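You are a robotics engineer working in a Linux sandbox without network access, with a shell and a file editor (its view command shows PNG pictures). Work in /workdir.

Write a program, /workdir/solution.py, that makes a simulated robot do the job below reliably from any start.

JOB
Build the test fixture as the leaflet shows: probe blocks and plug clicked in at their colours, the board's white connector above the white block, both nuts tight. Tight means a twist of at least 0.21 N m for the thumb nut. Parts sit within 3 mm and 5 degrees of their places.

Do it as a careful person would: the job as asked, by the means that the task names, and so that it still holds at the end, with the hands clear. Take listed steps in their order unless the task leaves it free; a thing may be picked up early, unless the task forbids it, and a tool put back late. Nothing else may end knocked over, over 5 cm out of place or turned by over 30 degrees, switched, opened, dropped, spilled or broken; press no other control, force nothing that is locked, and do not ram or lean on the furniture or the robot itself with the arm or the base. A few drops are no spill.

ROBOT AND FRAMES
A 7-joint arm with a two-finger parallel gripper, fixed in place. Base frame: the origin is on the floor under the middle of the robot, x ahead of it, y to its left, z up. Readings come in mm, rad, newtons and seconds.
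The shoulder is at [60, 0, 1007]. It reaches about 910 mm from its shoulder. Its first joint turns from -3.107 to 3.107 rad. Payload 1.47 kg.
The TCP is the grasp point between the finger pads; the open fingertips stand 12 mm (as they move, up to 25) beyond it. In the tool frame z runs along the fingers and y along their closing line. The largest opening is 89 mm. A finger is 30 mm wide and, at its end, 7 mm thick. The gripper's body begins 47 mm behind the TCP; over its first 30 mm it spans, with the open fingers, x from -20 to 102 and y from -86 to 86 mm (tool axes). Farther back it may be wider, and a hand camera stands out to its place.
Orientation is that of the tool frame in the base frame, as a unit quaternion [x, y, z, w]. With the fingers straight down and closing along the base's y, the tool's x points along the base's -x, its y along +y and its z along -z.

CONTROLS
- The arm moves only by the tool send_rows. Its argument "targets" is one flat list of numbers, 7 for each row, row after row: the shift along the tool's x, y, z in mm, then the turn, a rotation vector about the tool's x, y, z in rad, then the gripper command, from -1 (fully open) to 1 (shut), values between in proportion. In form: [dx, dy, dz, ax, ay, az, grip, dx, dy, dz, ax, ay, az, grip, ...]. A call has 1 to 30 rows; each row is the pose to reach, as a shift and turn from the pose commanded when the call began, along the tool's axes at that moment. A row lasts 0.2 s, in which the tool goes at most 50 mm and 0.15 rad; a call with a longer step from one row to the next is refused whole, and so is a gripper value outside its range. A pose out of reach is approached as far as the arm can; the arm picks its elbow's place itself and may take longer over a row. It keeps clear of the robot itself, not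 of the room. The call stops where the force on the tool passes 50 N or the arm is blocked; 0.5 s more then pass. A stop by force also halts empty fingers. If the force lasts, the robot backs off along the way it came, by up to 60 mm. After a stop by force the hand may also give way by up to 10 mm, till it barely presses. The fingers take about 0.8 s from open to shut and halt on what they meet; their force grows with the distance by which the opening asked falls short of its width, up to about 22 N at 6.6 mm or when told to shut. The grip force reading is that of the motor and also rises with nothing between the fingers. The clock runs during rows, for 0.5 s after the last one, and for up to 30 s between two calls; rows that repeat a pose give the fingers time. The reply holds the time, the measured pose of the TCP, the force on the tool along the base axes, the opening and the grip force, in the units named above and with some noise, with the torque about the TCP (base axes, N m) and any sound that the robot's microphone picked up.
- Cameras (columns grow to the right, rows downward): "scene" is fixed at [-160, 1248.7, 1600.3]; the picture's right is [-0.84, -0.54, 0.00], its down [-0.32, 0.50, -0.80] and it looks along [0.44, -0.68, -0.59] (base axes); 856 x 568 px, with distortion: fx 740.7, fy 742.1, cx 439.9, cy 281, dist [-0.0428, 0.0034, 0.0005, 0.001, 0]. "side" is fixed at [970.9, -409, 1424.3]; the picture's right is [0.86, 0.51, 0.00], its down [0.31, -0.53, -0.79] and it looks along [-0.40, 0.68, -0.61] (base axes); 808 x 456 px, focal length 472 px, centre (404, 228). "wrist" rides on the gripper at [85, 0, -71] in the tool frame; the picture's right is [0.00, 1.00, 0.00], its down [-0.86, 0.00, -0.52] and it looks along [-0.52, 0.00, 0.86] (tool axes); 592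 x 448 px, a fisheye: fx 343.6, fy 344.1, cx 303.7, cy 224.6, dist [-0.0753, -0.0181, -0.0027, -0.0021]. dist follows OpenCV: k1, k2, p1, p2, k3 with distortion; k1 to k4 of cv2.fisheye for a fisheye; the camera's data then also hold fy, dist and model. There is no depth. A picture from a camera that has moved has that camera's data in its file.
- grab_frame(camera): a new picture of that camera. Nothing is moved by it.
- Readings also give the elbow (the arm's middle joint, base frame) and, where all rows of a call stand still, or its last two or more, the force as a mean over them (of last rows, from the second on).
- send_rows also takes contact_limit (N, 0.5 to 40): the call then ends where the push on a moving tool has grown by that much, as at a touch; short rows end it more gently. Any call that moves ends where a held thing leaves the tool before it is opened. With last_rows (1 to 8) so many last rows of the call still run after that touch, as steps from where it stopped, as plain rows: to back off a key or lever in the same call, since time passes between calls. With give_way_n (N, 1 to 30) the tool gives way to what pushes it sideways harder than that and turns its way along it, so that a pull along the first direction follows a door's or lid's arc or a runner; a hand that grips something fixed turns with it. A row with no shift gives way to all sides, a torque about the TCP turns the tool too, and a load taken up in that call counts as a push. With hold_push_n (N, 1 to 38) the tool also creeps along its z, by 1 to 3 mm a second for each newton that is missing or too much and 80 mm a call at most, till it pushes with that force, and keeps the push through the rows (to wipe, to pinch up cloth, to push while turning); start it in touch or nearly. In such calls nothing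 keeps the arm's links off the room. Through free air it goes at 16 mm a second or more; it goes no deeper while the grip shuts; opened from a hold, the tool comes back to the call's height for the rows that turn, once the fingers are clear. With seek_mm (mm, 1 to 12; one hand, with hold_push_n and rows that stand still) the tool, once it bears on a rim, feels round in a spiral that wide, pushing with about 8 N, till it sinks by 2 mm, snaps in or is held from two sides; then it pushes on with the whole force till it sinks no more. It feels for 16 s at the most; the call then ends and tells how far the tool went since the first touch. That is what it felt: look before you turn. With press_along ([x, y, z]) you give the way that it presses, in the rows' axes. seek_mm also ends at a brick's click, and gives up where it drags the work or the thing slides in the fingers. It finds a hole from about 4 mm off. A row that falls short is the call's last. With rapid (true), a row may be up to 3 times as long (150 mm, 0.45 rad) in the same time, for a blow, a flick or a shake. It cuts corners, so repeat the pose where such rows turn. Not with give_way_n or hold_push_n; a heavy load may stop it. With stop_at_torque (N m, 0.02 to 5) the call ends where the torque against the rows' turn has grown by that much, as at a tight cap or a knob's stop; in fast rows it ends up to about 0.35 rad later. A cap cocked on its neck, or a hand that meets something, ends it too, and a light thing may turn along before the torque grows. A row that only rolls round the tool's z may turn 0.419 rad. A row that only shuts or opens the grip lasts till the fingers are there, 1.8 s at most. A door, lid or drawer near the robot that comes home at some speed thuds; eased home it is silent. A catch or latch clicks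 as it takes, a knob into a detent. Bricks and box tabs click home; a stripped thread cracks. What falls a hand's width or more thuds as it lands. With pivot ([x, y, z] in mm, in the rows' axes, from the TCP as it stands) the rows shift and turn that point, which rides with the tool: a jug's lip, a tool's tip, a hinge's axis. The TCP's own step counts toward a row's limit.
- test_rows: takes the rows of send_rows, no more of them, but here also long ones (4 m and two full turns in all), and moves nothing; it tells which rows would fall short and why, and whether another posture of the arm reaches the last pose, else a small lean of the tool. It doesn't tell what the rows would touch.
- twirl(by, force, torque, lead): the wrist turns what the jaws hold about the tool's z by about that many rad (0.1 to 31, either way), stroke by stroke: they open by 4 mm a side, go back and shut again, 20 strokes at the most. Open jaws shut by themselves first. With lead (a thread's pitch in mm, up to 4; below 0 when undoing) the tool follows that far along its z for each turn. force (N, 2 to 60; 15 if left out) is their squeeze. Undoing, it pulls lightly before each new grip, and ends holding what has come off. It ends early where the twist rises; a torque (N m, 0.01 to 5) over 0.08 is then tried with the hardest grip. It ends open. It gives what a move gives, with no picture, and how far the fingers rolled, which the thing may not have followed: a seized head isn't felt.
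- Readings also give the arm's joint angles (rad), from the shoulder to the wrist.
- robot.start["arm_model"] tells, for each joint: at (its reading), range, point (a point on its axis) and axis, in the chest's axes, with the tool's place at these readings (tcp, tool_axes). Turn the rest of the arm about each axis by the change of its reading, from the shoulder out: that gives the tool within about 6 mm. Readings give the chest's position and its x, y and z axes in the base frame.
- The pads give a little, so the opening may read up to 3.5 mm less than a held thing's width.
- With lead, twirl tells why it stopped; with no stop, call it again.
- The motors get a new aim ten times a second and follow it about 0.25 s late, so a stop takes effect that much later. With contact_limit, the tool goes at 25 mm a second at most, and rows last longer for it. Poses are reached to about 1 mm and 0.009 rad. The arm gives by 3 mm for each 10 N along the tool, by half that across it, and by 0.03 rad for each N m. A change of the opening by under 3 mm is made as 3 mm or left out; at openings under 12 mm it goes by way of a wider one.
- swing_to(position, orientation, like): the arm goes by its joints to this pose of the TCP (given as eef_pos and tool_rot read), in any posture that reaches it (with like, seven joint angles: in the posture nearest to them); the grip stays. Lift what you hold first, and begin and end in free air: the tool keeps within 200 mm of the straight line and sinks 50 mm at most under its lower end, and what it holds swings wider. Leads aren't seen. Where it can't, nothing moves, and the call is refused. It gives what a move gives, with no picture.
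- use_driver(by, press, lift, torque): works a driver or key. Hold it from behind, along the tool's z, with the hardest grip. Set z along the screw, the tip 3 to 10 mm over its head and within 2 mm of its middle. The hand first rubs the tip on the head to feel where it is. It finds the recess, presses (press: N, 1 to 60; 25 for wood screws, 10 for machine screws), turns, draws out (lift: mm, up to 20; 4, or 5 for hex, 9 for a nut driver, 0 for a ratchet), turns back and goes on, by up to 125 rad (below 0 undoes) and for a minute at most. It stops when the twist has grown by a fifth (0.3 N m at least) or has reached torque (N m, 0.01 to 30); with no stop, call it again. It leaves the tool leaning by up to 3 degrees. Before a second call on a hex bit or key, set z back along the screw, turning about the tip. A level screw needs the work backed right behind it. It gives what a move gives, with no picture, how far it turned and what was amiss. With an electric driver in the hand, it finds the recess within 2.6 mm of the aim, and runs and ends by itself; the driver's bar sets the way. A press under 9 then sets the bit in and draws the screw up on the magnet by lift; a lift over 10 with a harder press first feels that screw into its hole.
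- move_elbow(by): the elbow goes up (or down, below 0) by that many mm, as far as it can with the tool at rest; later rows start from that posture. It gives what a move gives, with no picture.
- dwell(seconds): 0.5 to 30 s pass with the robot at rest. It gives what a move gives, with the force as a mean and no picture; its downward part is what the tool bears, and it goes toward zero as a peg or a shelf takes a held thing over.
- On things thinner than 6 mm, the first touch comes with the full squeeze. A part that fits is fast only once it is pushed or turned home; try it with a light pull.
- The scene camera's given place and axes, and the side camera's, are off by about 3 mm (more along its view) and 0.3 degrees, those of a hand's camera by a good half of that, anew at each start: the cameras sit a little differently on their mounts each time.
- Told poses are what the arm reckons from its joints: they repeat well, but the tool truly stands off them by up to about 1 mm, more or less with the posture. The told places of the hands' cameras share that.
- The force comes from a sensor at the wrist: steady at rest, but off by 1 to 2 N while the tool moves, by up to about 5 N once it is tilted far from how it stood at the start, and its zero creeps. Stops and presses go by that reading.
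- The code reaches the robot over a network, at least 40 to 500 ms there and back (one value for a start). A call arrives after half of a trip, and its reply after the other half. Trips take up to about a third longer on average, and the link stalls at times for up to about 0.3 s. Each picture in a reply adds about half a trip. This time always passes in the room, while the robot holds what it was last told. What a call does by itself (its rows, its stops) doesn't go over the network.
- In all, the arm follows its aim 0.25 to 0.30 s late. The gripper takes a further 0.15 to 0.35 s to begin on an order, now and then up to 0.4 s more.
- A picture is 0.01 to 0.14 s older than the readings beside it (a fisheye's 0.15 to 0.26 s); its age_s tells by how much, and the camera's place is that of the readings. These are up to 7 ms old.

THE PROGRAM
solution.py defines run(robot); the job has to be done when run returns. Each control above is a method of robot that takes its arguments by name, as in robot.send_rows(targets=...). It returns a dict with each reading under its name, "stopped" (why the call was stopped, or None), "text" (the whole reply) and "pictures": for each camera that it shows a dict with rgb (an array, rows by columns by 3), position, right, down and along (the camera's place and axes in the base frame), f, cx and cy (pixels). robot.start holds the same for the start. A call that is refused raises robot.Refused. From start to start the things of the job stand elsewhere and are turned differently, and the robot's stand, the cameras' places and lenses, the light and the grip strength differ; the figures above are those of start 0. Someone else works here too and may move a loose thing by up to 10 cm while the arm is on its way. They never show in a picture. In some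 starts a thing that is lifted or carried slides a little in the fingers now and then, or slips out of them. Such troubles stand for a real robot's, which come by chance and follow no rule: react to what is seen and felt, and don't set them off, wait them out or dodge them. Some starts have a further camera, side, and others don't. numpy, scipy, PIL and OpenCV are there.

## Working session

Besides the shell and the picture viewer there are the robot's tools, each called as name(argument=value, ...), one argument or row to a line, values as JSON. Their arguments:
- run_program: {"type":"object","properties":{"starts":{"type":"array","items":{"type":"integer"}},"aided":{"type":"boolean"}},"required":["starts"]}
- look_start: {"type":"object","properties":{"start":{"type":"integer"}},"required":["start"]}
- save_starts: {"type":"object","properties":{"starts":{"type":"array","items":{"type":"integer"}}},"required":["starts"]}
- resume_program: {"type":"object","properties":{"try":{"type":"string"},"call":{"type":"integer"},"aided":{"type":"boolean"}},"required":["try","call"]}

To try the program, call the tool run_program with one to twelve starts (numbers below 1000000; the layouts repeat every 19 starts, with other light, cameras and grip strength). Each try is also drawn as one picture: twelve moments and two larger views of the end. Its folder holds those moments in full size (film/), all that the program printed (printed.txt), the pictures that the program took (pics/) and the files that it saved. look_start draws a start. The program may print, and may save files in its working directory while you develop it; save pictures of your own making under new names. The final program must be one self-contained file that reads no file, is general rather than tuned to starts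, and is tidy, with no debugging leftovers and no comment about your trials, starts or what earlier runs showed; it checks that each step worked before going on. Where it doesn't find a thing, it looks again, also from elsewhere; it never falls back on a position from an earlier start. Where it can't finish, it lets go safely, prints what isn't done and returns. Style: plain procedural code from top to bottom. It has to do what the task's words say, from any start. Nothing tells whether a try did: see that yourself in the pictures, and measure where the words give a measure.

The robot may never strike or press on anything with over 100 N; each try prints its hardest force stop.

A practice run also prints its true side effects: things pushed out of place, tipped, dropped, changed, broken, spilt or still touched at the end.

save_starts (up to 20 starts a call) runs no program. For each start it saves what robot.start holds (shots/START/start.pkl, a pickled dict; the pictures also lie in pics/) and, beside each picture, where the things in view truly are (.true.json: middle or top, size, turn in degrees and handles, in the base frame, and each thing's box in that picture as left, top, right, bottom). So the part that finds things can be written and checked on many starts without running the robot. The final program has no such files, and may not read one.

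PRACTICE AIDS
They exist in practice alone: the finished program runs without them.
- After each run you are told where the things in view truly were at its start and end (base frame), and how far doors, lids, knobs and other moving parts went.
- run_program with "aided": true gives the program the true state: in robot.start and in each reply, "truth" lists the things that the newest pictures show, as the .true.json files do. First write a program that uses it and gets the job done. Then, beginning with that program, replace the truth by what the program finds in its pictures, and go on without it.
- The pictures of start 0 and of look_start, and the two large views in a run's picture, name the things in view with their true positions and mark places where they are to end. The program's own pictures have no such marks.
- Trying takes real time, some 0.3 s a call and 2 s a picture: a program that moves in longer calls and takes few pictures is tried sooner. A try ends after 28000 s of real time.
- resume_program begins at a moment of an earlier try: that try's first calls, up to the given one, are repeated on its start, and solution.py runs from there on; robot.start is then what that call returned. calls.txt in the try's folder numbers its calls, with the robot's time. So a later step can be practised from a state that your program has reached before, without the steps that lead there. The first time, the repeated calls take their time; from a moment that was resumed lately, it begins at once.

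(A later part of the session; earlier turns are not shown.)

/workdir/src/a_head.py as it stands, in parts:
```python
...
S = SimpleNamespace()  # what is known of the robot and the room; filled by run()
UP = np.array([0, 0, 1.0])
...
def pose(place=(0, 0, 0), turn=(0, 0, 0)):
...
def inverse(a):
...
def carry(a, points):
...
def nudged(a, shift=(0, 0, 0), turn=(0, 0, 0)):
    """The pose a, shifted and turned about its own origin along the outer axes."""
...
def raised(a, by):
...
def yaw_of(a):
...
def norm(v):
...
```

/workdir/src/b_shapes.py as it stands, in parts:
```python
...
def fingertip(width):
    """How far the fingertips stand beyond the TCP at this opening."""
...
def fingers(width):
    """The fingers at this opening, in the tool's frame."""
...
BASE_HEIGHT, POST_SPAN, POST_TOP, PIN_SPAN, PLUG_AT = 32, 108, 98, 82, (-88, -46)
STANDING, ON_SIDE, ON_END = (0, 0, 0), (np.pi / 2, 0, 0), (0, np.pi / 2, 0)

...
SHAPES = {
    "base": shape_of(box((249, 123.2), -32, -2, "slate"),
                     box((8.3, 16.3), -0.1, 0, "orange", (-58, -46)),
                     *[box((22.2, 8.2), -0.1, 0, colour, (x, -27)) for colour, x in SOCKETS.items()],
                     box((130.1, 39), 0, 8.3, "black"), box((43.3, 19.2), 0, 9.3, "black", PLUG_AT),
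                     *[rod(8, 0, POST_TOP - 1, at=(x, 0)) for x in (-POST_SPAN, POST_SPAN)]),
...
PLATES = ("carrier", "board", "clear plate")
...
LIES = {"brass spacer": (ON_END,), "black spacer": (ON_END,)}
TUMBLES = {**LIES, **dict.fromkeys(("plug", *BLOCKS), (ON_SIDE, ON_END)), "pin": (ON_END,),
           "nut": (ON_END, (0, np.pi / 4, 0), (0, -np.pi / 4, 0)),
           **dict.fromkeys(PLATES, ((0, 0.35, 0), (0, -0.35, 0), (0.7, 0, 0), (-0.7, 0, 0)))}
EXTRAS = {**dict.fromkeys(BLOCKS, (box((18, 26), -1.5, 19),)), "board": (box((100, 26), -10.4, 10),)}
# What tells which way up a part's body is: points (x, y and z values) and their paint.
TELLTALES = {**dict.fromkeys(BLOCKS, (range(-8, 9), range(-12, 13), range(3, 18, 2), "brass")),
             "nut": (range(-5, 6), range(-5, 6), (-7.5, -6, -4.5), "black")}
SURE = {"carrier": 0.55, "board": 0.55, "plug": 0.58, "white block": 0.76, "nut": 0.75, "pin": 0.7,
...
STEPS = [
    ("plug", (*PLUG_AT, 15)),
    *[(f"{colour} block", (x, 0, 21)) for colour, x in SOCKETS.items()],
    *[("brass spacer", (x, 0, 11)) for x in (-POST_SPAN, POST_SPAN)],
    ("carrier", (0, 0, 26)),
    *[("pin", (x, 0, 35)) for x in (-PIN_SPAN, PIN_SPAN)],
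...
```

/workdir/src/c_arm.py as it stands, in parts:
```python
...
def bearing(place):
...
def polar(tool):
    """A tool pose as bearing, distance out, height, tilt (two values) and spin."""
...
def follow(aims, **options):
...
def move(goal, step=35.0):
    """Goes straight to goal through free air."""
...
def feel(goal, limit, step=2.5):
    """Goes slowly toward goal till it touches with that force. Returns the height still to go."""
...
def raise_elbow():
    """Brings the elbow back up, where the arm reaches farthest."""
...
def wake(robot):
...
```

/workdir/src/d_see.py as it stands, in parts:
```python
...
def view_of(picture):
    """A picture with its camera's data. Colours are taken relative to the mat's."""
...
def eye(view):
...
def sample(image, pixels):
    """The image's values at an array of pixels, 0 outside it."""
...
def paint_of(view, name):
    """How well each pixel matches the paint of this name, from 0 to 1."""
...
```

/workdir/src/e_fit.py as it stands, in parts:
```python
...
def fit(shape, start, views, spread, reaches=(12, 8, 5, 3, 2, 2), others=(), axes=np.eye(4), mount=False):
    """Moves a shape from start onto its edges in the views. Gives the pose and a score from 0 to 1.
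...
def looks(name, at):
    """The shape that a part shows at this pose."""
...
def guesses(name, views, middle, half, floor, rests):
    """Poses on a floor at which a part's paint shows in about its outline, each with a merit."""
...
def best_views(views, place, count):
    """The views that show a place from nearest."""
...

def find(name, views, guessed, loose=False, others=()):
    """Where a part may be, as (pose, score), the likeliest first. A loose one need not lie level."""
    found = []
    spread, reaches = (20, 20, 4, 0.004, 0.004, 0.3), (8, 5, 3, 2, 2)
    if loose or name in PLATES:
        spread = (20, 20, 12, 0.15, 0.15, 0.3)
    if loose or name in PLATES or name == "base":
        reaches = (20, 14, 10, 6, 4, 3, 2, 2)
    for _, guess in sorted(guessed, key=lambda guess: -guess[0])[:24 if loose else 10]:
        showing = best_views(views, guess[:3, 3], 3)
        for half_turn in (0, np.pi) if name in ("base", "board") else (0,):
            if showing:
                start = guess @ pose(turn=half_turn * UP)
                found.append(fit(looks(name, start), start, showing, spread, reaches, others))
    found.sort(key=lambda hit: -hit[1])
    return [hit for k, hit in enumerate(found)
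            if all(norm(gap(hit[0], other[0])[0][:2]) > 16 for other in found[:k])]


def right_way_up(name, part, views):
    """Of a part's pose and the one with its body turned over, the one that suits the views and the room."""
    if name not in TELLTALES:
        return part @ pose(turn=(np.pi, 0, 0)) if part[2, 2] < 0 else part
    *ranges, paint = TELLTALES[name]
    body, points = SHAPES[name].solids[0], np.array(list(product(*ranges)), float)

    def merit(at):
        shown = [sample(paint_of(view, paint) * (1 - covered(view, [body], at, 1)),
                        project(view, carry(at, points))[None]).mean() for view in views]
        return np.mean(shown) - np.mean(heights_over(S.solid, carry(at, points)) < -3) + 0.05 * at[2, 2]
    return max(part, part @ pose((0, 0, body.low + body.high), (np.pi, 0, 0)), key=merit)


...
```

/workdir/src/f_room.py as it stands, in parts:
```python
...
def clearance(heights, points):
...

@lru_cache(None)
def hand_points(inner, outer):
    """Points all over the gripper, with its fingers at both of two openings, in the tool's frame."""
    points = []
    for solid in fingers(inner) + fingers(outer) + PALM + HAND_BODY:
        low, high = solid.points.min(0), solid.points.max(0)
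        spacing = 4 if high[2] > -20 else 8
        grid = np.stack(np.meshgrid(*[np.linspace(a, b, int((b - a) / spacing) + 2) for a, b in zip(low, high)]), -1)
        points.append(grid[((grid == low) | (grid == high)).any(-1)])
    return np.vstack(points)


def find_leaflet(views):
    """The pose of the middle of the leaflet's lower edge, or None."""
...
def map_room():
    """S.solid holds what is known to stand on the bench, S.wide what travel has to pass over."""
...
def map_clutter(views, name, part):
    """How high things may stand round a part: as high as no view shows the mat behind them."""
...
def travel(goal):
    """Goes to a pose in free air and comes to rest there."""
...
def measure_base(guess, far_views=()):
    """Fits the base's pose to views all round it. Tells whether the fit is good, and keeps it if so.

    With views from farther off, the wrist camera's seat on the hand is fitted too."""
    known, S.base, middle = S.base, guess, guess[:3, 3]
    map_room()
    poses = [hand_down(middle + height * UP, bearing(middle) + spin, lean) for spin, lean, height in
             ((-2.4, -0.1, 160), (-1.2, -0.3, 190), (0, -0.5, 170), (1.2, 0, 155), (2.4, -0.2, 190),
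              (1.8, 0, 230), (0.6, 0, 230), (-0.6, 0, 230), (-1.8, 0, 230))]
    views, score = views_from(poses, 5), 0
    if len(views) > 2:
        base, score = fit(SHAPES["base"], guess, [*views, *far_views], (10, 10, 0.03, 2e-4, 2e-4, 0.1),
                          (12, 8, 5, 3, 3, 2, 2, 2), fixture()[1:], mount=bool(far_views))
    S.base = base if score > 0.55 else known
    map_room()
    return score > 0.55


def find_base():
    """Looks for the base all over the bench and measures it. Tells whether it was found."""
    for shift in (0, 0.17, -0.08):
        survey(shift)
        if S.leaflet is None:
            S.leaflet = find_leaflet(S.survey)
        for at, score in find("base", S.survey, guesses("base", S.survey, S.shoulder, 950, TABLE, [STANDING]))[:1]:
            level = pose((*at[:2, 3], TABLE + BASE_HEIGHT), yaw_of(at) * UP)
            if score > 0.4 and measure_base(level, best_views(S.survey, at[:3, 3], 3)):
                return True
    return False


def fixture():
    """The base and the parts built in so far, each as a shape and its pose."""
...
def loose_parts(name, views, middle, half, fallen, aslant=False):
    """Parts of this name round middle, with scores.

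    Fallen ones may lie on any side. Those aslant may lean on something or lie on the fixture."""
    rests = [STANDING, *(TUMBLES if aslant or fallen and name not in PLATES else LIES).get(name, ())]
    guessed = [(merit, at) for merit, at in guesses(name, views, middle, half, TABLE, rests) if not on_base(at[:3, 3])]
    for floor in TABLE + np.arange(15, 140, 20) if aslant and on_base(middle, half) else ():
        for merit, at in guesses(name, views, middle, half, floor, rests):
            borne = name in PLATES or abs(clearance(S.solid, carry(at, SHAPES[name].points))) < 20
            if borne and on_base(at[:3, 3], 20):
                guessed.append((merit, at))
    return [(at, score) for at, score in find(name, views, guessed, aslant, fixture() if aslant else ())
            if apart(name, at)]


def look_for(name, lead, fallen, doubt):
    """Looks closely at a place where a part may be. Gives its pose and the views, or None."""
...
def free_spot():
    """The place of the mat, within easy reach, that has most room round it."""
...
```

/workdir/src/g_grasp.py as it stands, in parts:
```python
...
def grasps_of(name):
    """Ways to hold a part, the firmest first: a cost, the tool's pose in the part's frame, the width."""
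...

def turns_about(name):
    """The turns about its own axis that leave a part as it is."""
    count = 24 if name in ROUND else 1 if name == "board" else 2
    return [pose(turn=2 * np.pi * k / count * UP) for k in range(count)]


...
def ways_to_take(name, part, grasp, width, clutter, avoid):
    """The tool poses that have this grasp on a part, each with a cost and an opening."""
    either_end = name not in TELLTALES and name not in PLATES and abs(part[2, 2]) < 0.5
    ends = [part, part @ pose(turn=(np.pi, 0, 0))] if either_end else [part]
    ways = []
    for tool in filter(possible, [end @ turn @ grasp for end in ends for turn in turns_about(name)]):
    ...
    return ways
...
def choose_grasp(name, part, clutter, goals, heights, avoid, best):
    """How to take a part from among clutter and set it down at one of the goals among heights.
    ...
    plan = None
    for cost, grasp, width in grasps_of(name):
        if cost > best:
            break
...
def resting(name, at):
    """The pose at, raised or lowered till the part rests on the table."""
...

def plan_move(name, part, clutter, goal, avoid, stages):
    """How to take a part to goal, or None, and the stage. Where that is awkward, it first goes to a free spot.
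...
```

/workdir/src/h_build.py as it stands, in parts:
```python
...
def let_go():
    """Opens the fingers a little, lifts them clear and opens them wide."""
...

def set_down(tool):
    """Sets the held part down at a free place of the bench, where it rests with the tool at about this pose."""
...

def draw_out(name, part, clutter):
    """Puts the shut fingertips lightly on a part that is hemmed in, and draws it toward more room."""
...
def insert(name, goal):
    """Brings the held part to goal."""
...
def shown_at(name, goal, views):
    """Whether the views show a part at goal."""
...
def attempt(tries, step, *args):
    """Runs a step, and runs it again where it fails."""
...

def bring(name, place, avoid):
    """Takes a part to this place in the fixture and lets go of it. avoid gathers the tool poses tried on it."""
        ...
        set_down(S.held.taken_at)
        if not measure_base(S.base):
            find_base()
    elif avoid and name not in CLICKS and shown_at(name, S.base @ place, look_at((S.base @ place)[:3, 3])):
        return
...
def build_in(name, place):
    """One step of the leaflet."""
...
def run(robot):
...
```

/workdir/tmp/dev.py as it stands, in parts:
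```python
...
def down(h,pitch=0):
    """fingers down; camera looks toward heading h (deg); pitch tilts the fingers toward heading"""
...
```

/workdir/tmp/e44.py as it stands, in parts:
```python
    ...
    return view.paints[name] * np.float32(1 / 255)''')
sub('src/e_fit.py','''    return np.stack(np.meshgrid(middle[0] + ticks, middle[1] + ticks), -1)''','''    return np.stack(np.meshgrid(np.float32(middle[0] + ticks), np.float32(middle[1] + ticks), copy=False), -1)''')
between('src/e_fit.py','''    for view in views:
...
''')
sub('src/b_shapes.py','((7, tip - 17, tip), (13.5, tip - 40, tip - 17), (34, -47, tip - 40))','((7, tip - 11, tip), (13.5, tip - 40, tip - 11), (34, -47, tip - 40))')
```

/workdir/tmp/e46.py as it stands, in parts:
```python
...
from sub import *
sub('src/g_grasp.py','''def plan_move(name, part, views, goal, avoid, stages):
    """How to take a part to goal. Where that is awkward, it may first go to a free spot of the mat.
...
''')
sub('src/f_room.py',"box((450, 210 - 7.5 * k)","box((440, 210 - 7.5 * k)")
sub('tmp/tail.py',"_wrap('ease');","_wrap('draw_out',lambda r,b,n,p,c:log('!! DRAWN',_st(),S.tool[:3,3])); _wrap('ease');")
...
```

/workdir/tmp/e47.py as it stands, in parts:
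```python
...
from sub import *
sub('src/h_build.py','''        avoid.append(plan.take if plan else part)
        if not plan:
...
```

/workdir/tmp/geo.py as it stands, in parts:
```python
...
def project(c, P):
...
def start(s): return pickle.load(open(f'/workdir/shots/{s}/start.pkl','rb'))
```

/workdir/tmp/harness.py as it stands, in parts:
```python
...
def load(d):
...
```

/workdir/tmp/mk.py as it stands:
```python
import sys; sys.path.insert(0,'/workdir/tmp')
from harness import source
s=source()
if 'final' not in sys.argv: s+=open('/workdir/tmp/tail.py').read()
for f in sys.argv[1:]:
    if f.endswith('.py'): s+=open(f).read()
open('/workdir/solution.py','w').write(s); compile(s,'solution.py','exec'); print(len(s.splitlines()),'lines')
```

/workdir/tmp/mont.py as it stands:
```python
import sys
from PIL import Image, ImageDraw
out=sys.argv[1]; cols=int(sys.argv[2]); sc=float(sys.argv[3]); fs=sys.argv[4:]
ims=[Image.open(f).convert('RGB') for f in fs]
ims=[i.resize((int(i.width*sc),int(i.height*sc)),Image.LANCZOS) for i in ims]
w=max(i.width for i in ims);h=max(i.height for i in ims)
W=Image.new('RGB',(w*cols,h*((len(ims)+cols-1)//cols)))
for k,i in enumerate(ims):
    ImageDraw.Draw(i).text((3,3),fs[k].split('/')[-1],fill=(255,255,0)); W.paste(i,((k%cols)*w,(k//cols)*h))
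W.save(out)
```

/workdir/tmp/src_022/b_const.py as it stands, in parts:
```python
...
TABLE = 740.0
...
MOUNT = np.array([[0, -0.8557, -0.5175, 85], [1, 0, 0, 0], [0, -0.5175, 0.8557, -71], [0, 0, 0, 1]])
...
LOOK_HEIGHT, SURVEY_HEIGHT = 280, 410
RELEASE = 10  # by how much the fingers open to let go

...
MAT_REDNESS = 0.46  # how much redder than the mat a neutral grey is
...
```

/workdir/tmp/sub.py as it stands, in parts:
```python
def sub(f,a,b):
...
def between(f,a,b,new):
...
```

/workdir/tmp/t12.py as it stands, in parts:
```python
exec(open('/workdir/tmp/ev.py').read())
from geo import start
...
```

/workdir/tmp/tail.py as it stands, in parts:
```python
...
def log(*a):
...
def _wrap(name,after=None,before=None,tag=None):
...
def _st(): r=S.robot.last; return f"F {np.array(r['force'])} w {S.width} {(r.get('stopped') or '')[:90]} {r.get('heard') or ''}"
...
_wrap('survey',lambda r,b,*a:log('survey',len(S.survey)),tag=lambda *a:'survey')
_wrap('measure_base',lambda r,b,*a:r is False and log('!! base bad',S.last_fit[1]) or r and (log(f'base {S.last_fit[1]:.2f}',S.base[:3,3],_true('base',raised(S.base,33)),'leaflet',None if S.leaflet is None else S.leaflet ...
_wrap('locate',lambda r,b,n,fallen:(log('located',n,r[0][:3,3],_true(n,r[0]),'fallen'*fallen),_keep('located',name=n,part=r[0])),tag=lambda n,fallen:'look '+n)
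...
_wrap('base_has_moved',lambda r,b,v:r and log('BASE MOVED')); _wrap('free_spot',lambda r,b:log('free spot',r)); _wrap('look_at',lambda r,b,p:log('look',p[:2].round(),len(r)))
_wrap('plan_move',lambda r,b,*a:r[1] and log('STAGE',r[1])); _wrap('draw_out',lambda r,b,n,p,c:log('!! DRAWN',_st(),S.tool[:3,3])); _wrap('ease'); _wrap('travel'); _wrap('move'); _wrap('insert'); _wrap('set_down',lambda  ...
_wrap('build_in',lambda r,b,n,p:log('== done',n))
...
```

View /workdir/tmp/v.png

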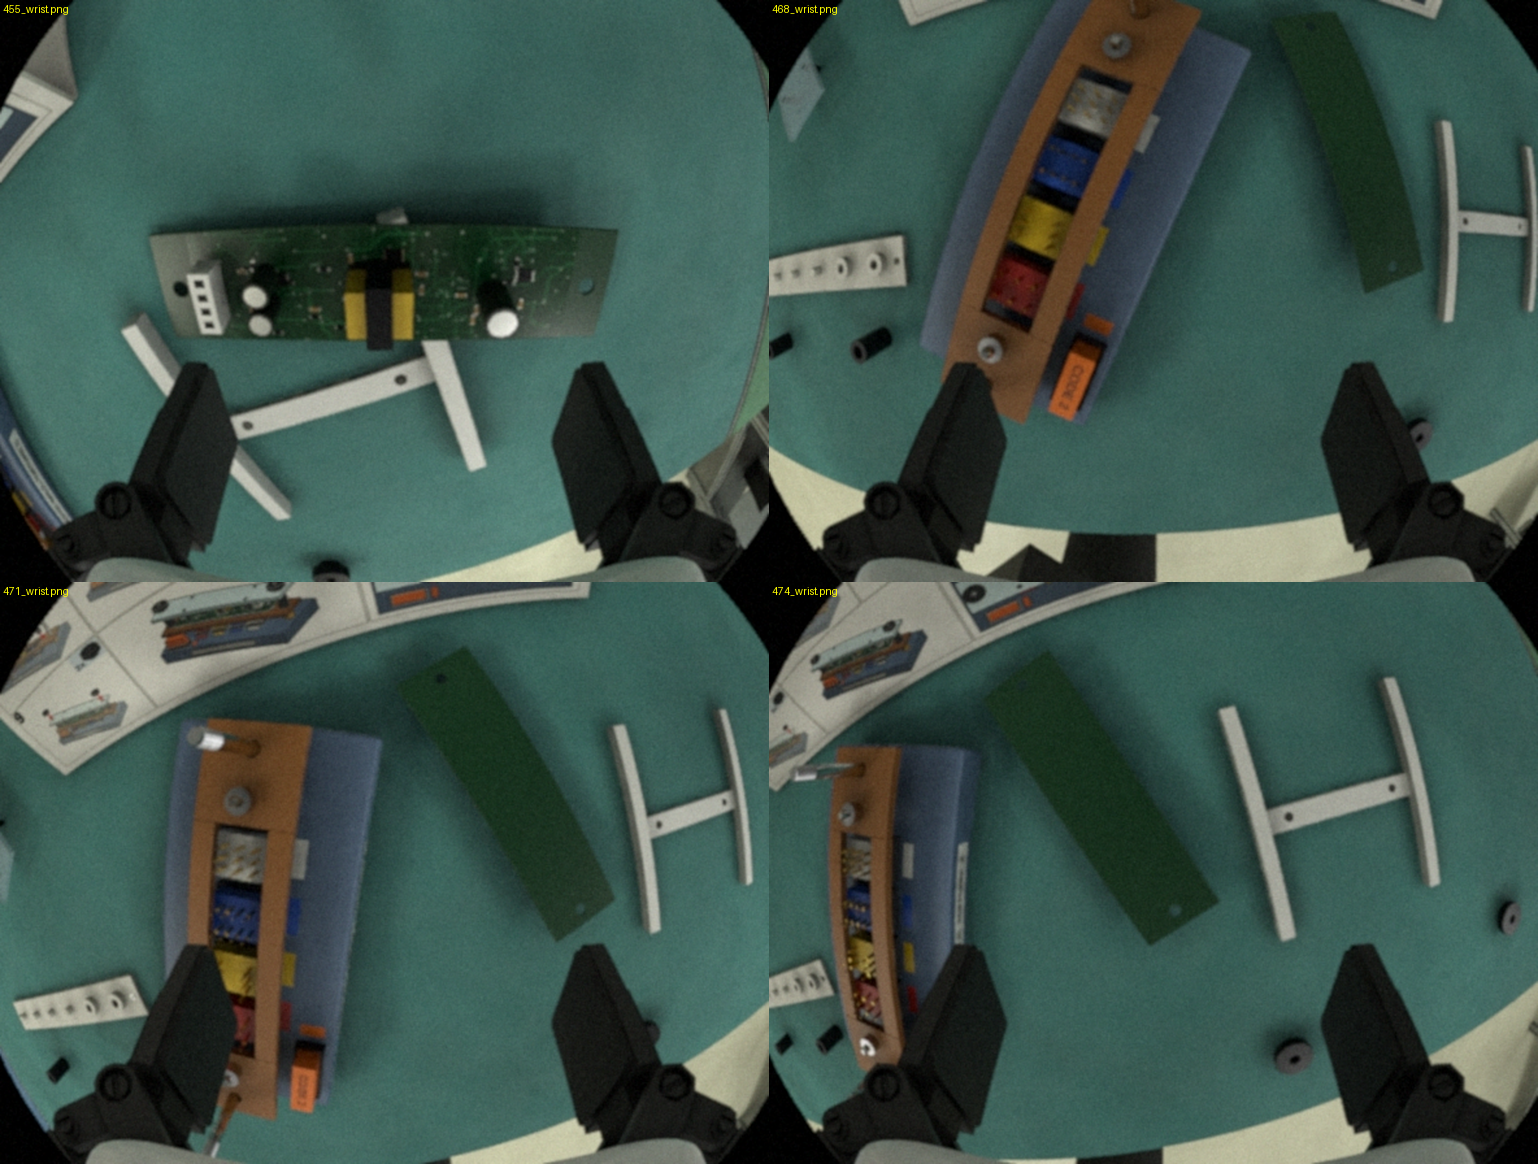

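```bash
cd /workdir; python tmp/mont.py tmp/v.png 4 0.65 runs/025_start129/pics/{520,524,534,549,571,575,578,581,626,629,637,647,722,725,733,809}_wrist.png; cat tmp/mkres.py; cat tmp/sub.py; grep -h "taken" runs/023_start97/log.txt
```

```text
# usage: mkres.py rundir call [last_step]  -> builds a solution.py that resumes from that call
import sys,subprocess
d,call=sys.argv[1],int(sys.argv[2]); last=int(sys.argv[3]) if len(sys.argv)>3 else 16
open('/workdir/tmp/res.py','w').write(f'''

def _run(robot):
    from geo import start
    st=[s for s in _pk.load(open('/workdir/{d}/state.pkl','rb')) if s['call']<={call}][-1]
    wake(SimpleNamespace(start={{**robot.start,'arm_model':_pk.load(open('/workdir/shots/0/start.pkl','rb'))['arm_model']}})); S.robot=robot
    S.mount_error,S.mat_tint=st['mount'],np.array([4.6,-MAT_REDNESS,-0.05])
    S.base,S.leaflet,S.placed,S.leads=st['base'],st['leaflet'],list(st['placed']),{{}}
    map_room()
    try:
        survey(0)
        for k,(name,place) in list(enumerate(STEPS))[len(S.placed):{last}]:
            if k==len(st['placed']) and st['what']=='located':
                S.leads[name]=[st['part'][:3,3]]; attempt(6,bring,name,pose(place),[np.eye(4)]); S.placed.append((name,pose(place))); map_room()
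            else: build_in(name,pose(place))
        print('done')
    except (Trouble,Stuck) as t: print('Stopped',t)
''')
subprocess.run(['python','tmp/mk.py','tmp/res.py'])
def sub(f,a,b):
    f='/workdir/'+f; s=open(f).read(); assert a in s,(f,a); open(f,'w').write(s.replace(a,b))
def between(f,a,b,new):
    f='/workdir/'+f; s=open(f).read(); i=s.index(a); j=s.index(b,i) if b else len(s); open(f,'w').write(s[:i]+new+s[j:])
[60 93s] taken F [0. 0. 0.] w 38.1  
[93 146s] taken F [-0.2 -0.3 -0.1] w 33.9  
[128 195s] taken F [-0.6 -0.1  0. ] w 33.9  
[162 248s] taken F [-0.8  0.3 -0.2] w 33.9  
[193 306s] taken F [-0.2 -0.3  0.3] w 33.9  
[232 364s] taken F [-0.4 -0.7 -0.9] w 18.0  
[268 411s] taken F [-0.7 -0.7 -0.3] w 17.7  
[304 462s] taken F [-0.5 -0.5 -1.1] w 56.1  
[343 517s] taken F [-0.4  0.2 -0.2] w 13.5  
[378 563s] taken F [-0.3 -0.7 -0.2] w 13.5  
[410 609s] taken F [-0.3 -0.3 -0.5] w 21.9  
[442 653s] taken F [-0.1 -0.1 -0.1] w 18.0  
[476 697s] taken F [-0.1 -0.8 -0.3] w 16.8  
[510 745s] taken F [-0.2  0.1 -1.4] w 56.1  
[547 795s] taken F [-0.7 -0.4 -0.2] w 30.0  
[599 1017s] taken F [-0.3 -0.6 -0.4] w 29.7  
```

View /workdir/tmp/v.png

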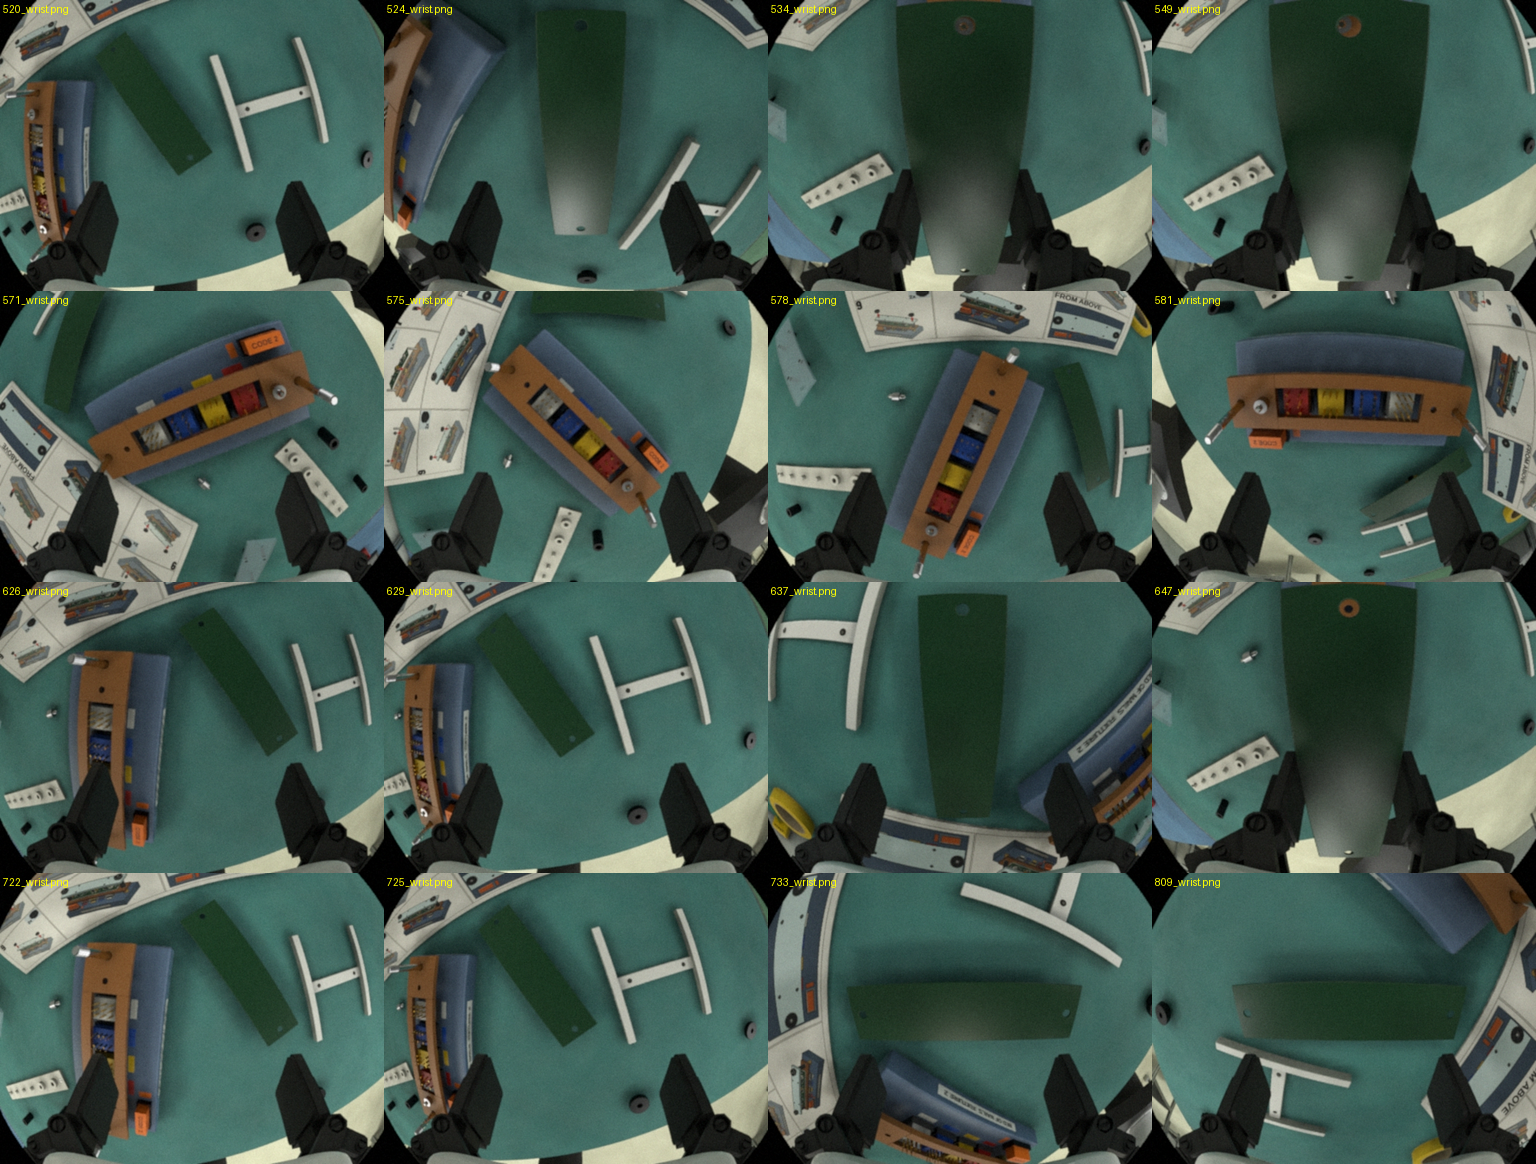

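```bash
cd /workdir; cp -r src tmp/src_025; cat > tmp/e1.py <<'EOF'
import sys; sys.path.insert(0,'/workdir/tmp')
from sub import *
f='src/b_shapes.py'
sub(f,'STANDING, ON_SIDE, ON_END = (0, 0, 0), (np.pi / 2, 0, 0), (0, np.pi / 2, 0)','STANDING, ON_SIDE, ON_END, OVERTURNED = (0, 0, 0), (np.pi / 2, 0, 0), (0, np.pi / 2, 0), (np.pi, 0, 0)')
sub(f,'''           **dict.fromkeys(PLATES, ((0, 0.35, 0), (0, -0.35, 0), (0.7, 0, 0), (-0.7, 0, 0)))}
''','''           "board": (OVERTURNED,), "clear plate": (OVERTURNED,)}
PLATE_LEANS = ((0, 0.35, 0), (0, -0.35, 0), (0.7, 0, 0), (-0.7, 0, 0))
''')
sub(f,'''(-7.5, -6, -4.5), "black")}''','''(-7.5, -6, -4.5), "black"),
             "clear plate": ((-58, 58), (-19, 19), range(-16, 0, 4), "clear")}''')
f='src/e_fit.py'
sub(f,'''def find(name, views, guessed''','''def transformer_shows(board, views):
    """Whether the views show yellow in the middle of a board, as they do when it is the right way up."""
    middle = carry(board, list(product(range(-10, 11, 2), range(-8, 9, 2), [-11])))
    return any(sample(paint_of(view, "yellow"), project(view, middle)[None]).mean() > 0.15 for view in views)


def find(name, views, guessed''')
sub(f,'''                found.append(fit(looks(name, start), start, showing, spread, reaches, others))
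''','''                at, score = fit(looks(name, start), start, showing, spread, reaches, others)
                if name != "board" or transformer_shows(at, showing) == (at[2, 2] > 0):
                    found.append((at, score))
''')
sub(f,'''def right_way_up(name, part, views):
    """Of a part's pose and the one with its body turned over, the one that suits the views and the room."""
    if name not in TELLTALES:
        return part @ pose(turn=(np.pi, 0, 0)) if part[2, 2] < 0 else part
''','''def other_side(name):
    """The half turn that puts a part's body back onto itself upside down."""
    body = SHAPES[name].solids[0]
    return pose((0, 0, body.low + body.high), OVERTURNED)


def right_way_up(name, part, views):
    """Of a part's pose and the one with its body turned over, the one that suits the views and the room."""
    if name not in TELLTALES:
        return part @ other_side(name) if part[2, 2] < 0 and name != "board" else part
''')
sub(f,'part @ pose((0, 0, body.low + body.high), (np.pi, 0, 0)), key=merit)','part @ other_side(name), key=merit)')
f='src/f_room.py'
sub(f,'''    rests = [STANDING, *(TUMBLES if aslant or fallen and name not in PLATES else LIES).get(name, ())]
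''','''    rests = [STANDING, *(TUMBLES if fallen else LIES).get(name, ()), *PLATE_LEANS * (aslant and name in PLATES)]
''')
f='src/g_grasp.py'
sub(f,'''def turns_about(name):''','''@lru_cache(None)
def end_grasps_of(name):
    """Ways to hold an overturned plate near one end, where it can swivel between the fingers."""
    end = SHAPES[name].points[:, 0].max()
    return [(cost, other_side(name) @ grasp, width) for cost, grasp, width in grasps_of(name)
            if 10 < end - abs(carry(grasp, (0, 0, fingertip(width)))[0]) < 35]


def overturned(name, at):
    return name in PLATES and at[2, 2] < 0


def turns_about(name):''')
sub(f,'part @ pose(turn=(np.pi, 0, 0))] if either_end','part @ other_side(name)] if either_end')
sub(f,'for cost, grasp, width in grasps_of(name):\n        if cost > best','for cost, grasp, width in end_grasps_of(name) if overturned(name, part) else grasps_of(name):\n        if cost > best')
between(f,'def plan_move(',None,'''def stopovers(name, part, spot, heights):
    """Poses at a free spot from which a part is easier to take, in kinds, each kind with a cost.

    The first kind has the part upright, or a plate on end, to be laid flat. The second prepares for that."""
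    points = SHAPES[name].points
    upright = [resting(name, pose(spot, yaw * UP)) for yaw in np.arange(24) * np.pi / 12]
    upright = [at for at in upright if clearance(heights, carry(at, points)) > -4] or upright
    if overturned(name, part):
        shift = points[:, 0].max() * (1 - np.cos(STEEP))
        on_end = [at @ pose((end * shift, 0, 0), (0, end * STEEP, 0)) for at in upright for end in (-1, 1)]
        return (on_end, 0), ([at @ other_side(name) for at in upright], 9)
    lying = [pose(spot, (bearing(spot) + np.pi + yaw) * UP) @ pose(turn=ON_END) @ pose(turn=k * np.pi / 2 * UP)
             for yaw in (0, -1, 1, -2, 2) for k in range(4) if name not in PLATES]
    return (upright, 2.5), (lying, 5.5)


def plan_move(name, part, clutter, goal, avoid, stages):
    """How to take a part to goal, or None, and the stage: 0, or the kind of stopover that it goes to first."""
    plan = choose_grasp(name, part, clutter, [goal @ turn for turn in turns_about(name)], S.solid, avoid, 14)
    best, stage = plan.cost if plan else 20, 0
    if stages and best > 7:
        spot = free_spot()
        heights = np.maximum(S.solid, map_clutter(best_views(S.survey, spot, 6), name, pose(spot)))
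        for k, (goals, extra) in enumerate(stopovers(name, part, spot, heights)[:stages], 1):
            goals = [resting(name, at) for at in goals]
            detour = choose_grasp(name, part, clutter, goals, heights, avoid, best - extra)
            if detour:
                plan, best, stage = detour, detour.cost + extra, k
    return plan, stage
''')
sub('src/b_const.py','RELEASE = 10','STEEP = 1.13  # the slope at which a plate that is being turned over is stood on its end\nRELEASE = 10')
f='src/h_build.py'
between(f,'def set_down(','def draw_out(','''def lay_flat():
    """Lowers the held end of a plate that stands on its other end. The plate swivels between the fingertips."""
    part, pad = S.tool @ S.held.pose, pose((0, 0, fingertip(S.width) - 8))
    foot = carry(part, (-np.sign(part[2, 0]) * SHAPES[S.held.name].points[:, 0].max(), 0, 0))
    foot[2] = TABLE
    grip = S.aim @ pad
    span = grip[:3, 3] - foot
    hinge = np.cross(UP, span) / norm(span[:2])
    fall = np.arcsin(span[2] / norm(span)) - np.arcsin(45 / norm(span))
    tilt = np.arccos(-grip[2, 2])
    aims = [nudged(grip, carry(pose(turn=hinge * fall * share), span) - span, -hinge * tilt * min(1.5 * share, 1))
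            @ inverse(pad) for share in np.linspace(0, 1, 21)[1:]]
    follow(aims, contact_limit=12)


def set_down(tool):
    """Sets the held part down at a free place of the bench, where it rests with the tool at about this pose."""
    name, part = S.held.name, tool @ S.held.pose
    sag = max(0, TABLE - carry(part, SHAPES[name].points)[:, 2].min())
    travel(raised(tool, 30 + sag))
    feel(raised(tool, -4), 4)
    if name in PLATES and abs(part[2, 0]) > np.sin(STEEP) - 0.05:
        lay_flat()
    S.leads[name].insert(0, part[:3, 3])
    let_go()


''')
EOF
python tmp/e1.py; cat tmp/harness.py | head -60; cat tmp/geo.py | head -30; grep -n "^46[0-9]\|^45[5-9]" runs/025_start129/calls.txt | cut -c1-160
```

```text
import sys, pickle, time, numpy as np, glob
np.set_printoptions(suppress=True,linewidth=200,precision=2)
def source(skip=()):
    return ''.join(open(f).read() for f in sorted(glob.glob('/workdir/src/*.py')) if not any(k in f for k in skip))
class Spy:
    def __init__(s,robot):
        s._r=robot; s.start=robot.start; s.Refused=robot.Refused; s.last=robot.start; s.meta=[]; s.tag=''; s.truth=robot.start.get('truth'); s.n=0
    def __getattr__(s,name):
        f=getattr(s._r,name)
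        def call(**kw):
            r=f(**kw); s.n+=1
            if r.get('truth'): s.truth=r['truth']
            if name=='grab_frame':
                s.meta.append(dict(tag=s.tag,cam=kw['camera'],call=s.n,truth=r.get('truth'),r={k:v for k,v in s.last.items() if k in('eef_pos','tool_rot','width','joint angles','time_s')}))
                pickle.dump(s.meta,open('meta.pkl','wb'))
            elif 'eef_pos' in r: s.last=r
            return r
        return call
def load(d):
    import json,cv2
    meta=pickle.load(open(d+'/meta.pkl','rb')); out=[]
    fs=[f for f in sorted(glob.glob(d+'/pics/*.png'),key=lambda f:int(f.split('/')[-1].split('_')[0])) if not f.split('/')[-1].startswith('000')]
    fs=fs[len(fs)-len(meta):] if len(fs)>len(meta) else fs
    for m,f in zip(meta,fs):
        c=json.load(open(f[:-3]+'json'))
        for k in('position','right','down','along','dist'):
            if k in c: c[k]=np.array(c[k],float)
        c['rgb']=cv2.imread(f)[...,::-1].copy(); out.append(dict(m,c=c,file=f))
    return out
import numpy as np, cv2, pickle, json
from scipy.spatial.transform import Rotation as Rot
def project(c, P):
    P=np.asarray(P,float); d=P-np.asarray(c['position'])
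    x=d@np.asarray(c['right']); y=d@np.asarray(c['down']); z=d@np.asarray(c['along'])
    k=c.get('dist'); m=c.get('model')
    if m=='fisheye':
        r=np.hypot(x,y)+1e-9; t=np.arctan2(r,z); t2=t*t
        s=t*(1+t2*(k[0]+t2*(k[1]+t2*(k[2]+t2*k[3]))))/r
        a,b=x*s,y*s
    else:
        a,b=x/z,y/z
        if k is not None:
            r2=a*a+b*b; g=1+r2*(k[0]+r2*(k[1]+r2*k[4]))
            a,b=a*g+2*k[2]*a*b+k[3]*(r2+2*a*a), b*g+k[2]*(r2+2*b*b)+2*k[3]*a*b
    return np.stack([c['cx']+c['f']*a,c['cy']+c.get('fy',c['f'])*b],-1)
def ray(c,uv):
    uv=np.asarray(uv,float).reshape(-1,1,2)
    K=np.array([[c['f'],0,c['cx']],[0,c.get('fy',c['f']),c['cy']],[0,0,1]])
    if c.get('model')=='fisheye': n=cv2.fisheye.undistortPoints(uv,K,np.array(c['dist'],float))
    else: n=cv2.undistortPoints(uv,K,np.array(c.get('dist',[0]*5),float))
    n=n.reshape(-1,2)
    d=n[:,:1]*np.asarray(c['right'])+n[:,1:]*np.asarray(c['down'])+np.asarray(c['along'])
    return d/np.linalg.norm(d,axis=1,keepdims=True)
def onz(c,uv,z):
    d=ray(c,uv); p=np.asarray(c['position'])
    return p+d*((z-p[2])/d[:,2:])
def tri(obs):
    A=np.zeros((3,3));b=np.zeros(3)
    for c,uv in obs:
455:455 685.2 s grab_frame
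456:456 687.5 s send_rows
457:457 688.6 s send_rows
458:458 688.8 s grab_frame
459:459 691.1 s send_rows
460:460 692.3 s send_rows
461:461 692.5 s grab_frame
462:462 694.5 s move_elbow
463:463 698.6 s send_rows
464:464 699.7 s send_rows
465:465 699.9 s grab_frame
466:466 701.6 s send_rows
467:467 702.7 s send_rows
468:468 702.9 s grab_frame
469:469 707.3 s send_rows
```

```bash
cd /workdir; python - <<'EOF'
import sys; sys.path.insert(0,'tmp')
from sub import *
sub('src/h_build.py','''    foot = carry(part, (-np.sign(part[2, 0]) * SHAPES[S.held.name].points[:, 0].max(), 0, 0))
    foot[2] = TABLE
    grip = S.aim @ pad
    span = grip[:3, 3] - foot
''','''    slab, grip = SHAPES[S.held.name].solids[0], S.aim @ pad
    span = grip[:3, 3] - carry(part, (-np.sign(part[2, 0]) * slab.ring.max(), 0, slab.low))
''')
open('tmp/ev.py','a').write('''
def raw(d,n,width=89):
    import json
    f=f'{d}/pics/{n:03d}_wrist.png'; c=json.load(open(f[:-3]+'json'))
    for k in('position','right','down','along','dist'): c[k]=np.array(c[k],float)
    c['rgb']=cv2.imread(f)[...,::-1].copy()
    T=np.eye(4); T[:3,:3]=Rotation.from_matrix(np.transpose([c['right'],c['down'],c['along']])).as_matrix(); T[:3,3]=c['position']
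    S.tool=T@inverse(MOUNT); S.width=width
    return view_of(c)
''')
EOF
cat > tmp/t40.py <<'EOF'
from ev import *
from geo import start
wake(SimpleNamespace(start=start(0))); survey=lambda s:0
d='runs/025_start129'; S.mat_tint=np.array([4.6,-MAT_REDNESS,-0.05]); S.base=None; S.leaflet=None; S.placed=[]; S.leads={}
import glob
ns=[int(f.split('/')[-1][:-10]) for f in glob.glob(d+'/pics/*_wrist.png')]; ns.sort()
V0=[raw(d,n) for n in ns if 4<n<52]
map_room(); S.leaflet=find_leaflet(V0)
at,sc=find('base',V0,guesses('base',V0,S.shoulder,950,TABLE,[STANDING]))[0]; print(at[:3,3],sc)
lv=pose((*at[:2,3],TABLE+32),yaw_of(at)*UP)
S.base,sc=fit(SHAPES['base'],lv,[raw(d,n) for n in(55,59,64,67,75)]+best_views(V0,at[:3,3],3),(10,10,0.03,2e-4,2e-4,0.1),(12,8,5,3,3,2,2,2),mount=True); print(sc)
S.placed=[(n,pose(p)) for n,p in STEPS[:10]]; map_room()
S.survey=[raw(d,n) for n in ns if 476<n<515]
for a,s in loose_parts('board',S.survey,S.shoulder,950,True)[:3]: print('survey',a[:3,3],a[2,2],s)
V=[raw(d,n) for n in(517,520)]
look_at=lambda p:V
t=time.time(); part,_=look_for('board',np.array([626,282,740.]),True,0); print(part,time.time()-t)
for asl in(0,1):
  for a,s in loose_parts('board',V,part[:3,3],190,True,asl)[:3]: print(asl,a[:3,3],a[2,2],s)
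cl=map_clutter(V+best_views(S.survey,part[:3,3],3),'board',part)
print(len(end_grasps_of('board')),len(end_grasps_of('clear plate')))
t=time.time(); p,st=plan_move('board',part,cl,S.base@pose((0,0,52)),[],2); print(st,p.cost,time.time()-t); print(polar(p.take),polar(p.goal@inverse(p.held)),p.goal)
VB=[raw(d,n) for n in(571,575,578,581,585)]
for x in(-82,82):
    g=S.base@pose((x,0,35)); S.placed=S.placed[:8]
    print(x,[round(fit(SHAPES['pin'],g,v,(1,1,2,.02,.02,.02),(8,5,3,2,2),fixture())[1],2) for v in (VB,[raw(d,465),raw(d,468)],[raw(d,471),raw(d,468)],[raw(d,588),raw(d,591)])])
EOF
cd /workdir; PYTHONPATH=tmp python tmp/t40.py
```

```text
Traceback (most recent call last):
  File "/workdir/tmp/t40.py", line 1, in <module>
    from ev import *
  File "/workdir/tmp/ev.py", line 3, in <module>
    exec(source()); S.mount_error=np.eye(4); S.width=89
    ~~~~^^^^^^^^^^
  File "<string>", line 10, in <module>
ModuleNotFoundError: No module named 'cv2'
```

```bash
cd /workdir; python tmp/t40.py
```

```text
[477.3  384.92 771.97] 0.43140916972869275
0.8435679528155373
survey [623.73 283.23 751.89] -0.9999781463152945 0.8402991333505669Traceback (most recent call last):
  File "<string>", line 415, in raise_elbow
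AttributeError: 'types.SimpleNamespace' object has no attribute 'move_elbow'

During handling of the above exception, another exception occurred:

Traceback (most recent call last):
  File "/workdir/tmp/t40.py", line 17, in <module>
    t=time.time(); part,_=look_for('board',np.array([626,282,740.]),True,0); print(part,time.time()-t)
                          ~~~~~~~~^^^^^^^^^^^^^^^^^^^^^^^^^^^^^^^^^^^^^^^^^
  File "<string>", line 1025, in look_for
  File "<string>", line 947, in look_at
  File "<string>", line 932, in views_from
  File "<string>", line 890, in travel
  File "<string>", line 416, in raise_elbow
AttributeError: 'types.SimpleNamespace' object has no attribute 'Refused'
```

```bash
cd /workdir; sed -i "1s/.*/exec(open('\/workdir\/tmp\/ev.py').read())/" tmp/t40.py; python tmp/t40.py
```

```text
[477.3  384.92 771.97] 0.43140916972869275
0.8435679528155373
survey [623.73 283.23 751.89] -0.9999781463152945 0.8402991333505669
[[  0.47   0.88  -0.01 623.67]
 [  0.88  -0.47   0.   283.2 ]
 [ -0.    -0.01  -1.   751.78]
 [  0.     0.     0.     1.  ]] 5.598568677902222
0 [623.73 283.16 751.12] -0.999990144056678 0.9151706515623761
1 [623.73 283.16 751.12] -0.999990144056678 0.9151706515623761
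3172 546
1 8.234235697757196 1.8061516284942627
[  0.39 570.42 770.58   0.5   -0.6    0.69] [  1.57 597.21 889.08   1.18   0.32  -1.31] [[ -0.41   0.26  -0.87  11.09]
 [ -0.11  -0.97  -0.23 584.19]
 [ -0.9   -0.     0.43 828.1 ]
 [  0.     0.     0.     1.  ]]
-82 [np.float64(0.95), np.float64(0.96), np.float64(0.97), np.float64(0.25)]
82 [np.float64(0.01), np.float64(0.95), np.float64(0.96), np.float64(0.0)]
```

```bash
cd /workdir; python - <<'EOF'
import sys; sys.path.insert(0,'tmp')
from sub import *
f='src/f_room.py'
sub(f,'''Tells whether the fit is good, and keeps it if so.

    With views''','''If the fit is good, keeps it and gives the views.

    With views''')
sub(f,'''    map_room()
    return score > 0.55
''','''    map_room()
    return views if score > 0.55 else []
''')
sub(f,'''Tells whether it was found."""''','''Gives close views of it, if it was found."""''')
sub(f,'''            if score > 0.4 and measure_base(level, best_views(S.survey, at[:3, 3], 3)):
                return True
    return False
''','''            views = measure_base(level, best_views(S.survey, at[:3, 3], 3)) if score > 0.3 else []
            if views:
                return views
    return []
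''')
f='src/h_build.py'
sub(f,'''def bring(name, place, avoid):''','''def mend():
    """After a failed try: measures the base anew, and puts back a pin that has come out."""
    views = measure_base(S.base) or find_base()
    for step in S.placed[-2:] if views and S.placed[-1:] and S.placed[-1][0] == "pin" else ():
        name, place = step
        if name == "pin" and not shown_at(name, S.base @ place, views):
            S.placed = [other for other in S.placed if other is not step]
            map_room()
            build_in(name, place)


def bring(name, place, avoid):''')
sub(f,'''        if not measure_base(S.base):
            find_base()
''','''        mend()
''')
sub('tmp/tail.py',"r is False and log","not r and log")
sub('tmp/tail.py',"_wrap('ease');","_wrap('lay_flat',lambda r,b:log('!! LAID',_st(),polar(S.tool))); _wrap('ease');")
EOF
cat > tmp/mkres2.py <<'EOF'
# usage: mkres2.py nplaced last [extra code]  -> resumes any try: finds the base anew, first step as a retry
import sys,subprocess
n,last=int(sys.argv[1]),int(sys.argv[2]); extra=sys.argv[3] if len(sys.argv)>3 else 'pass'
open('/workdir/tmp/res.py','w').write(f'''

def _run(robot):
    wake(SimpleNamespace(start={{**robot.start,'arm_model':_pk.load(open('/workdir/shots/0/start.pkl','rb'))['arm_model']}})); S.robot=robot
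    S.mount_error,S.mat_tint=np.eye(4),np.array([4.6,-MAT_REDNESS,-0.05])
    S.base,S.leaflet,S.placed,S.leads=None,None,[(n,pose(p)) for n,p in STEPS[:{n}]],{{}}
    map_room()
    try:
        move(raised(S.aim,max(1,1000-S.aim[2,3]))); raise_elbow(); find_base()
        {extra}
        for k,(name,place) in list(enumerate(STEPS))[{n}:{last}]:
            if k=={n}:
                attempt(6,bring,name,pose(place),[np.eye(4)]); S.placed.append((name,pose(place))); map_room()
            else: build_in(name,pose(place))
        print('done')
    except (Trouble,Stuck) as t: print('Stopped',t)
''')
subprocess.run(['python','tmp/mk.py','tmp/res.py'])
EOF
python tmp/mkres2.py 10 11; cat >> tmp/t40.py <<'EOF'
S.placed=[(n,pose(p)) for n,p in STEPS[:10]]
for x in(-82,82):
    g=S.base@pose((x,0,35)); print(x,fit(SHAPES['pin'],g,VB,(1,1,2,.02,.02,.02),(8,5,3,2,2),fixture())[1],shown_at('pin',g,VB))
EOF
python tmp/t40.py | tail -2
```

```text
1611 lines
-82 0.9490314774591924 True
82 0.008644170387597462 False
```

resume_program(
  try="runs/025_start129",
  call=464,
  aided=true,
)

```text
start 129: the program ran to its end; ended at 935 s after 157 calls; force stops 0; side effects: none; picture: runs/026_start129/film.png
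truly, at the start (base frame, mm): fixture base middle [478.0, 386.0, 805.0], turned 19.0 degrees; brown carrier plate middle [665.0, 114.0, 756.0], turned -45.0 degrees; sample board middle [767.0, 150.0, 763.0], turned 117.0 degrees; clear pressure plate middle [395.0, 751.0, 757.0], turned -95.0 degrees; short brass spacer middle [418.0, 558.0, 751.0], turned 11.0 degrees; long black spacer middle [298.0, 441.0, 760.0], turned -46.0 degrees; locating pin middle [378.0, 547.0, 752.0], turned 59.0 degrees; short brass spacer middle [119.0, 439.0, 751.0], turned -126.0 degrees; long black spacer middle [182.0, 547.0, 760.0], turned 151.0 degrees; locating pin middle [383.0, 187.0, 752.0], turned -124.0 degrees; red probe block middle [208.0, 497.0, 759.0], turned -46.0 degrees; yellow probe block middle [201.0, 386.0, 759.0], turned 99.0 degrees; blue probe block middle [128.0, 632.0, 759.0], turned -157.0 degrees; white probe block middle [260.0, 415.0, 759.0], turned 125.0 degrees; orange coding plug middle [484.0, 173.0, 753.0], turned -33.0 degrees; thumb nut middle [526.0, 77.0, 748.0], turned 26.0 degrees
truly, at the end (base frame, mm): fixture base middle [478.0, 386.0, 805.0], turned 19.0 degrees; brown carrier plate middle [478.0, 386.0, 798.0], turned 19.0 degrees; sample board middle [478.0, 386.0, 824.0], turned 18.0 degrees; clear pressure plate middle [395.0, 751.0, 757.0], turned -95.0 degrees; short brass spacer middle [376.0, 351.0, 783.0], turned 71.0 degrees; long black spacer middle [298.0, 441.0, 760.0], turned -46.0 degrees; locating pin middle [400.0, 360.0, 807.0], turned 17.0 degrees; short brass spacer middle [580.0, 420.0, 783.0], turned 104.0 degrees; long black spacer middle [182.0, 547.0, 760.0], turned 151.0 degrees; locating pin middle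 [556.0, 412.0, 807.0], turned -136.0 degrees; red probe block middle [430.0, 370.0, 793.0], turned -161.0 degrees; yellow probe block middle [462.0, 381.0, 793.0], turned 19.0 degrees; blue probe block middle [494.0, 392.0, 793.0], turned 19.0 degrees; white probe block middle [526.0, 403.0, 793.0], turned -161.0 degrees; orange coding plug middle [409.0, 314.0, 787.0], turned -161.0 degrees; thumb nut middle [526.0, 77.0, 748.0], turned 26.0 degrees
done
calls 157 pics 39 time 935.1 real 415
```

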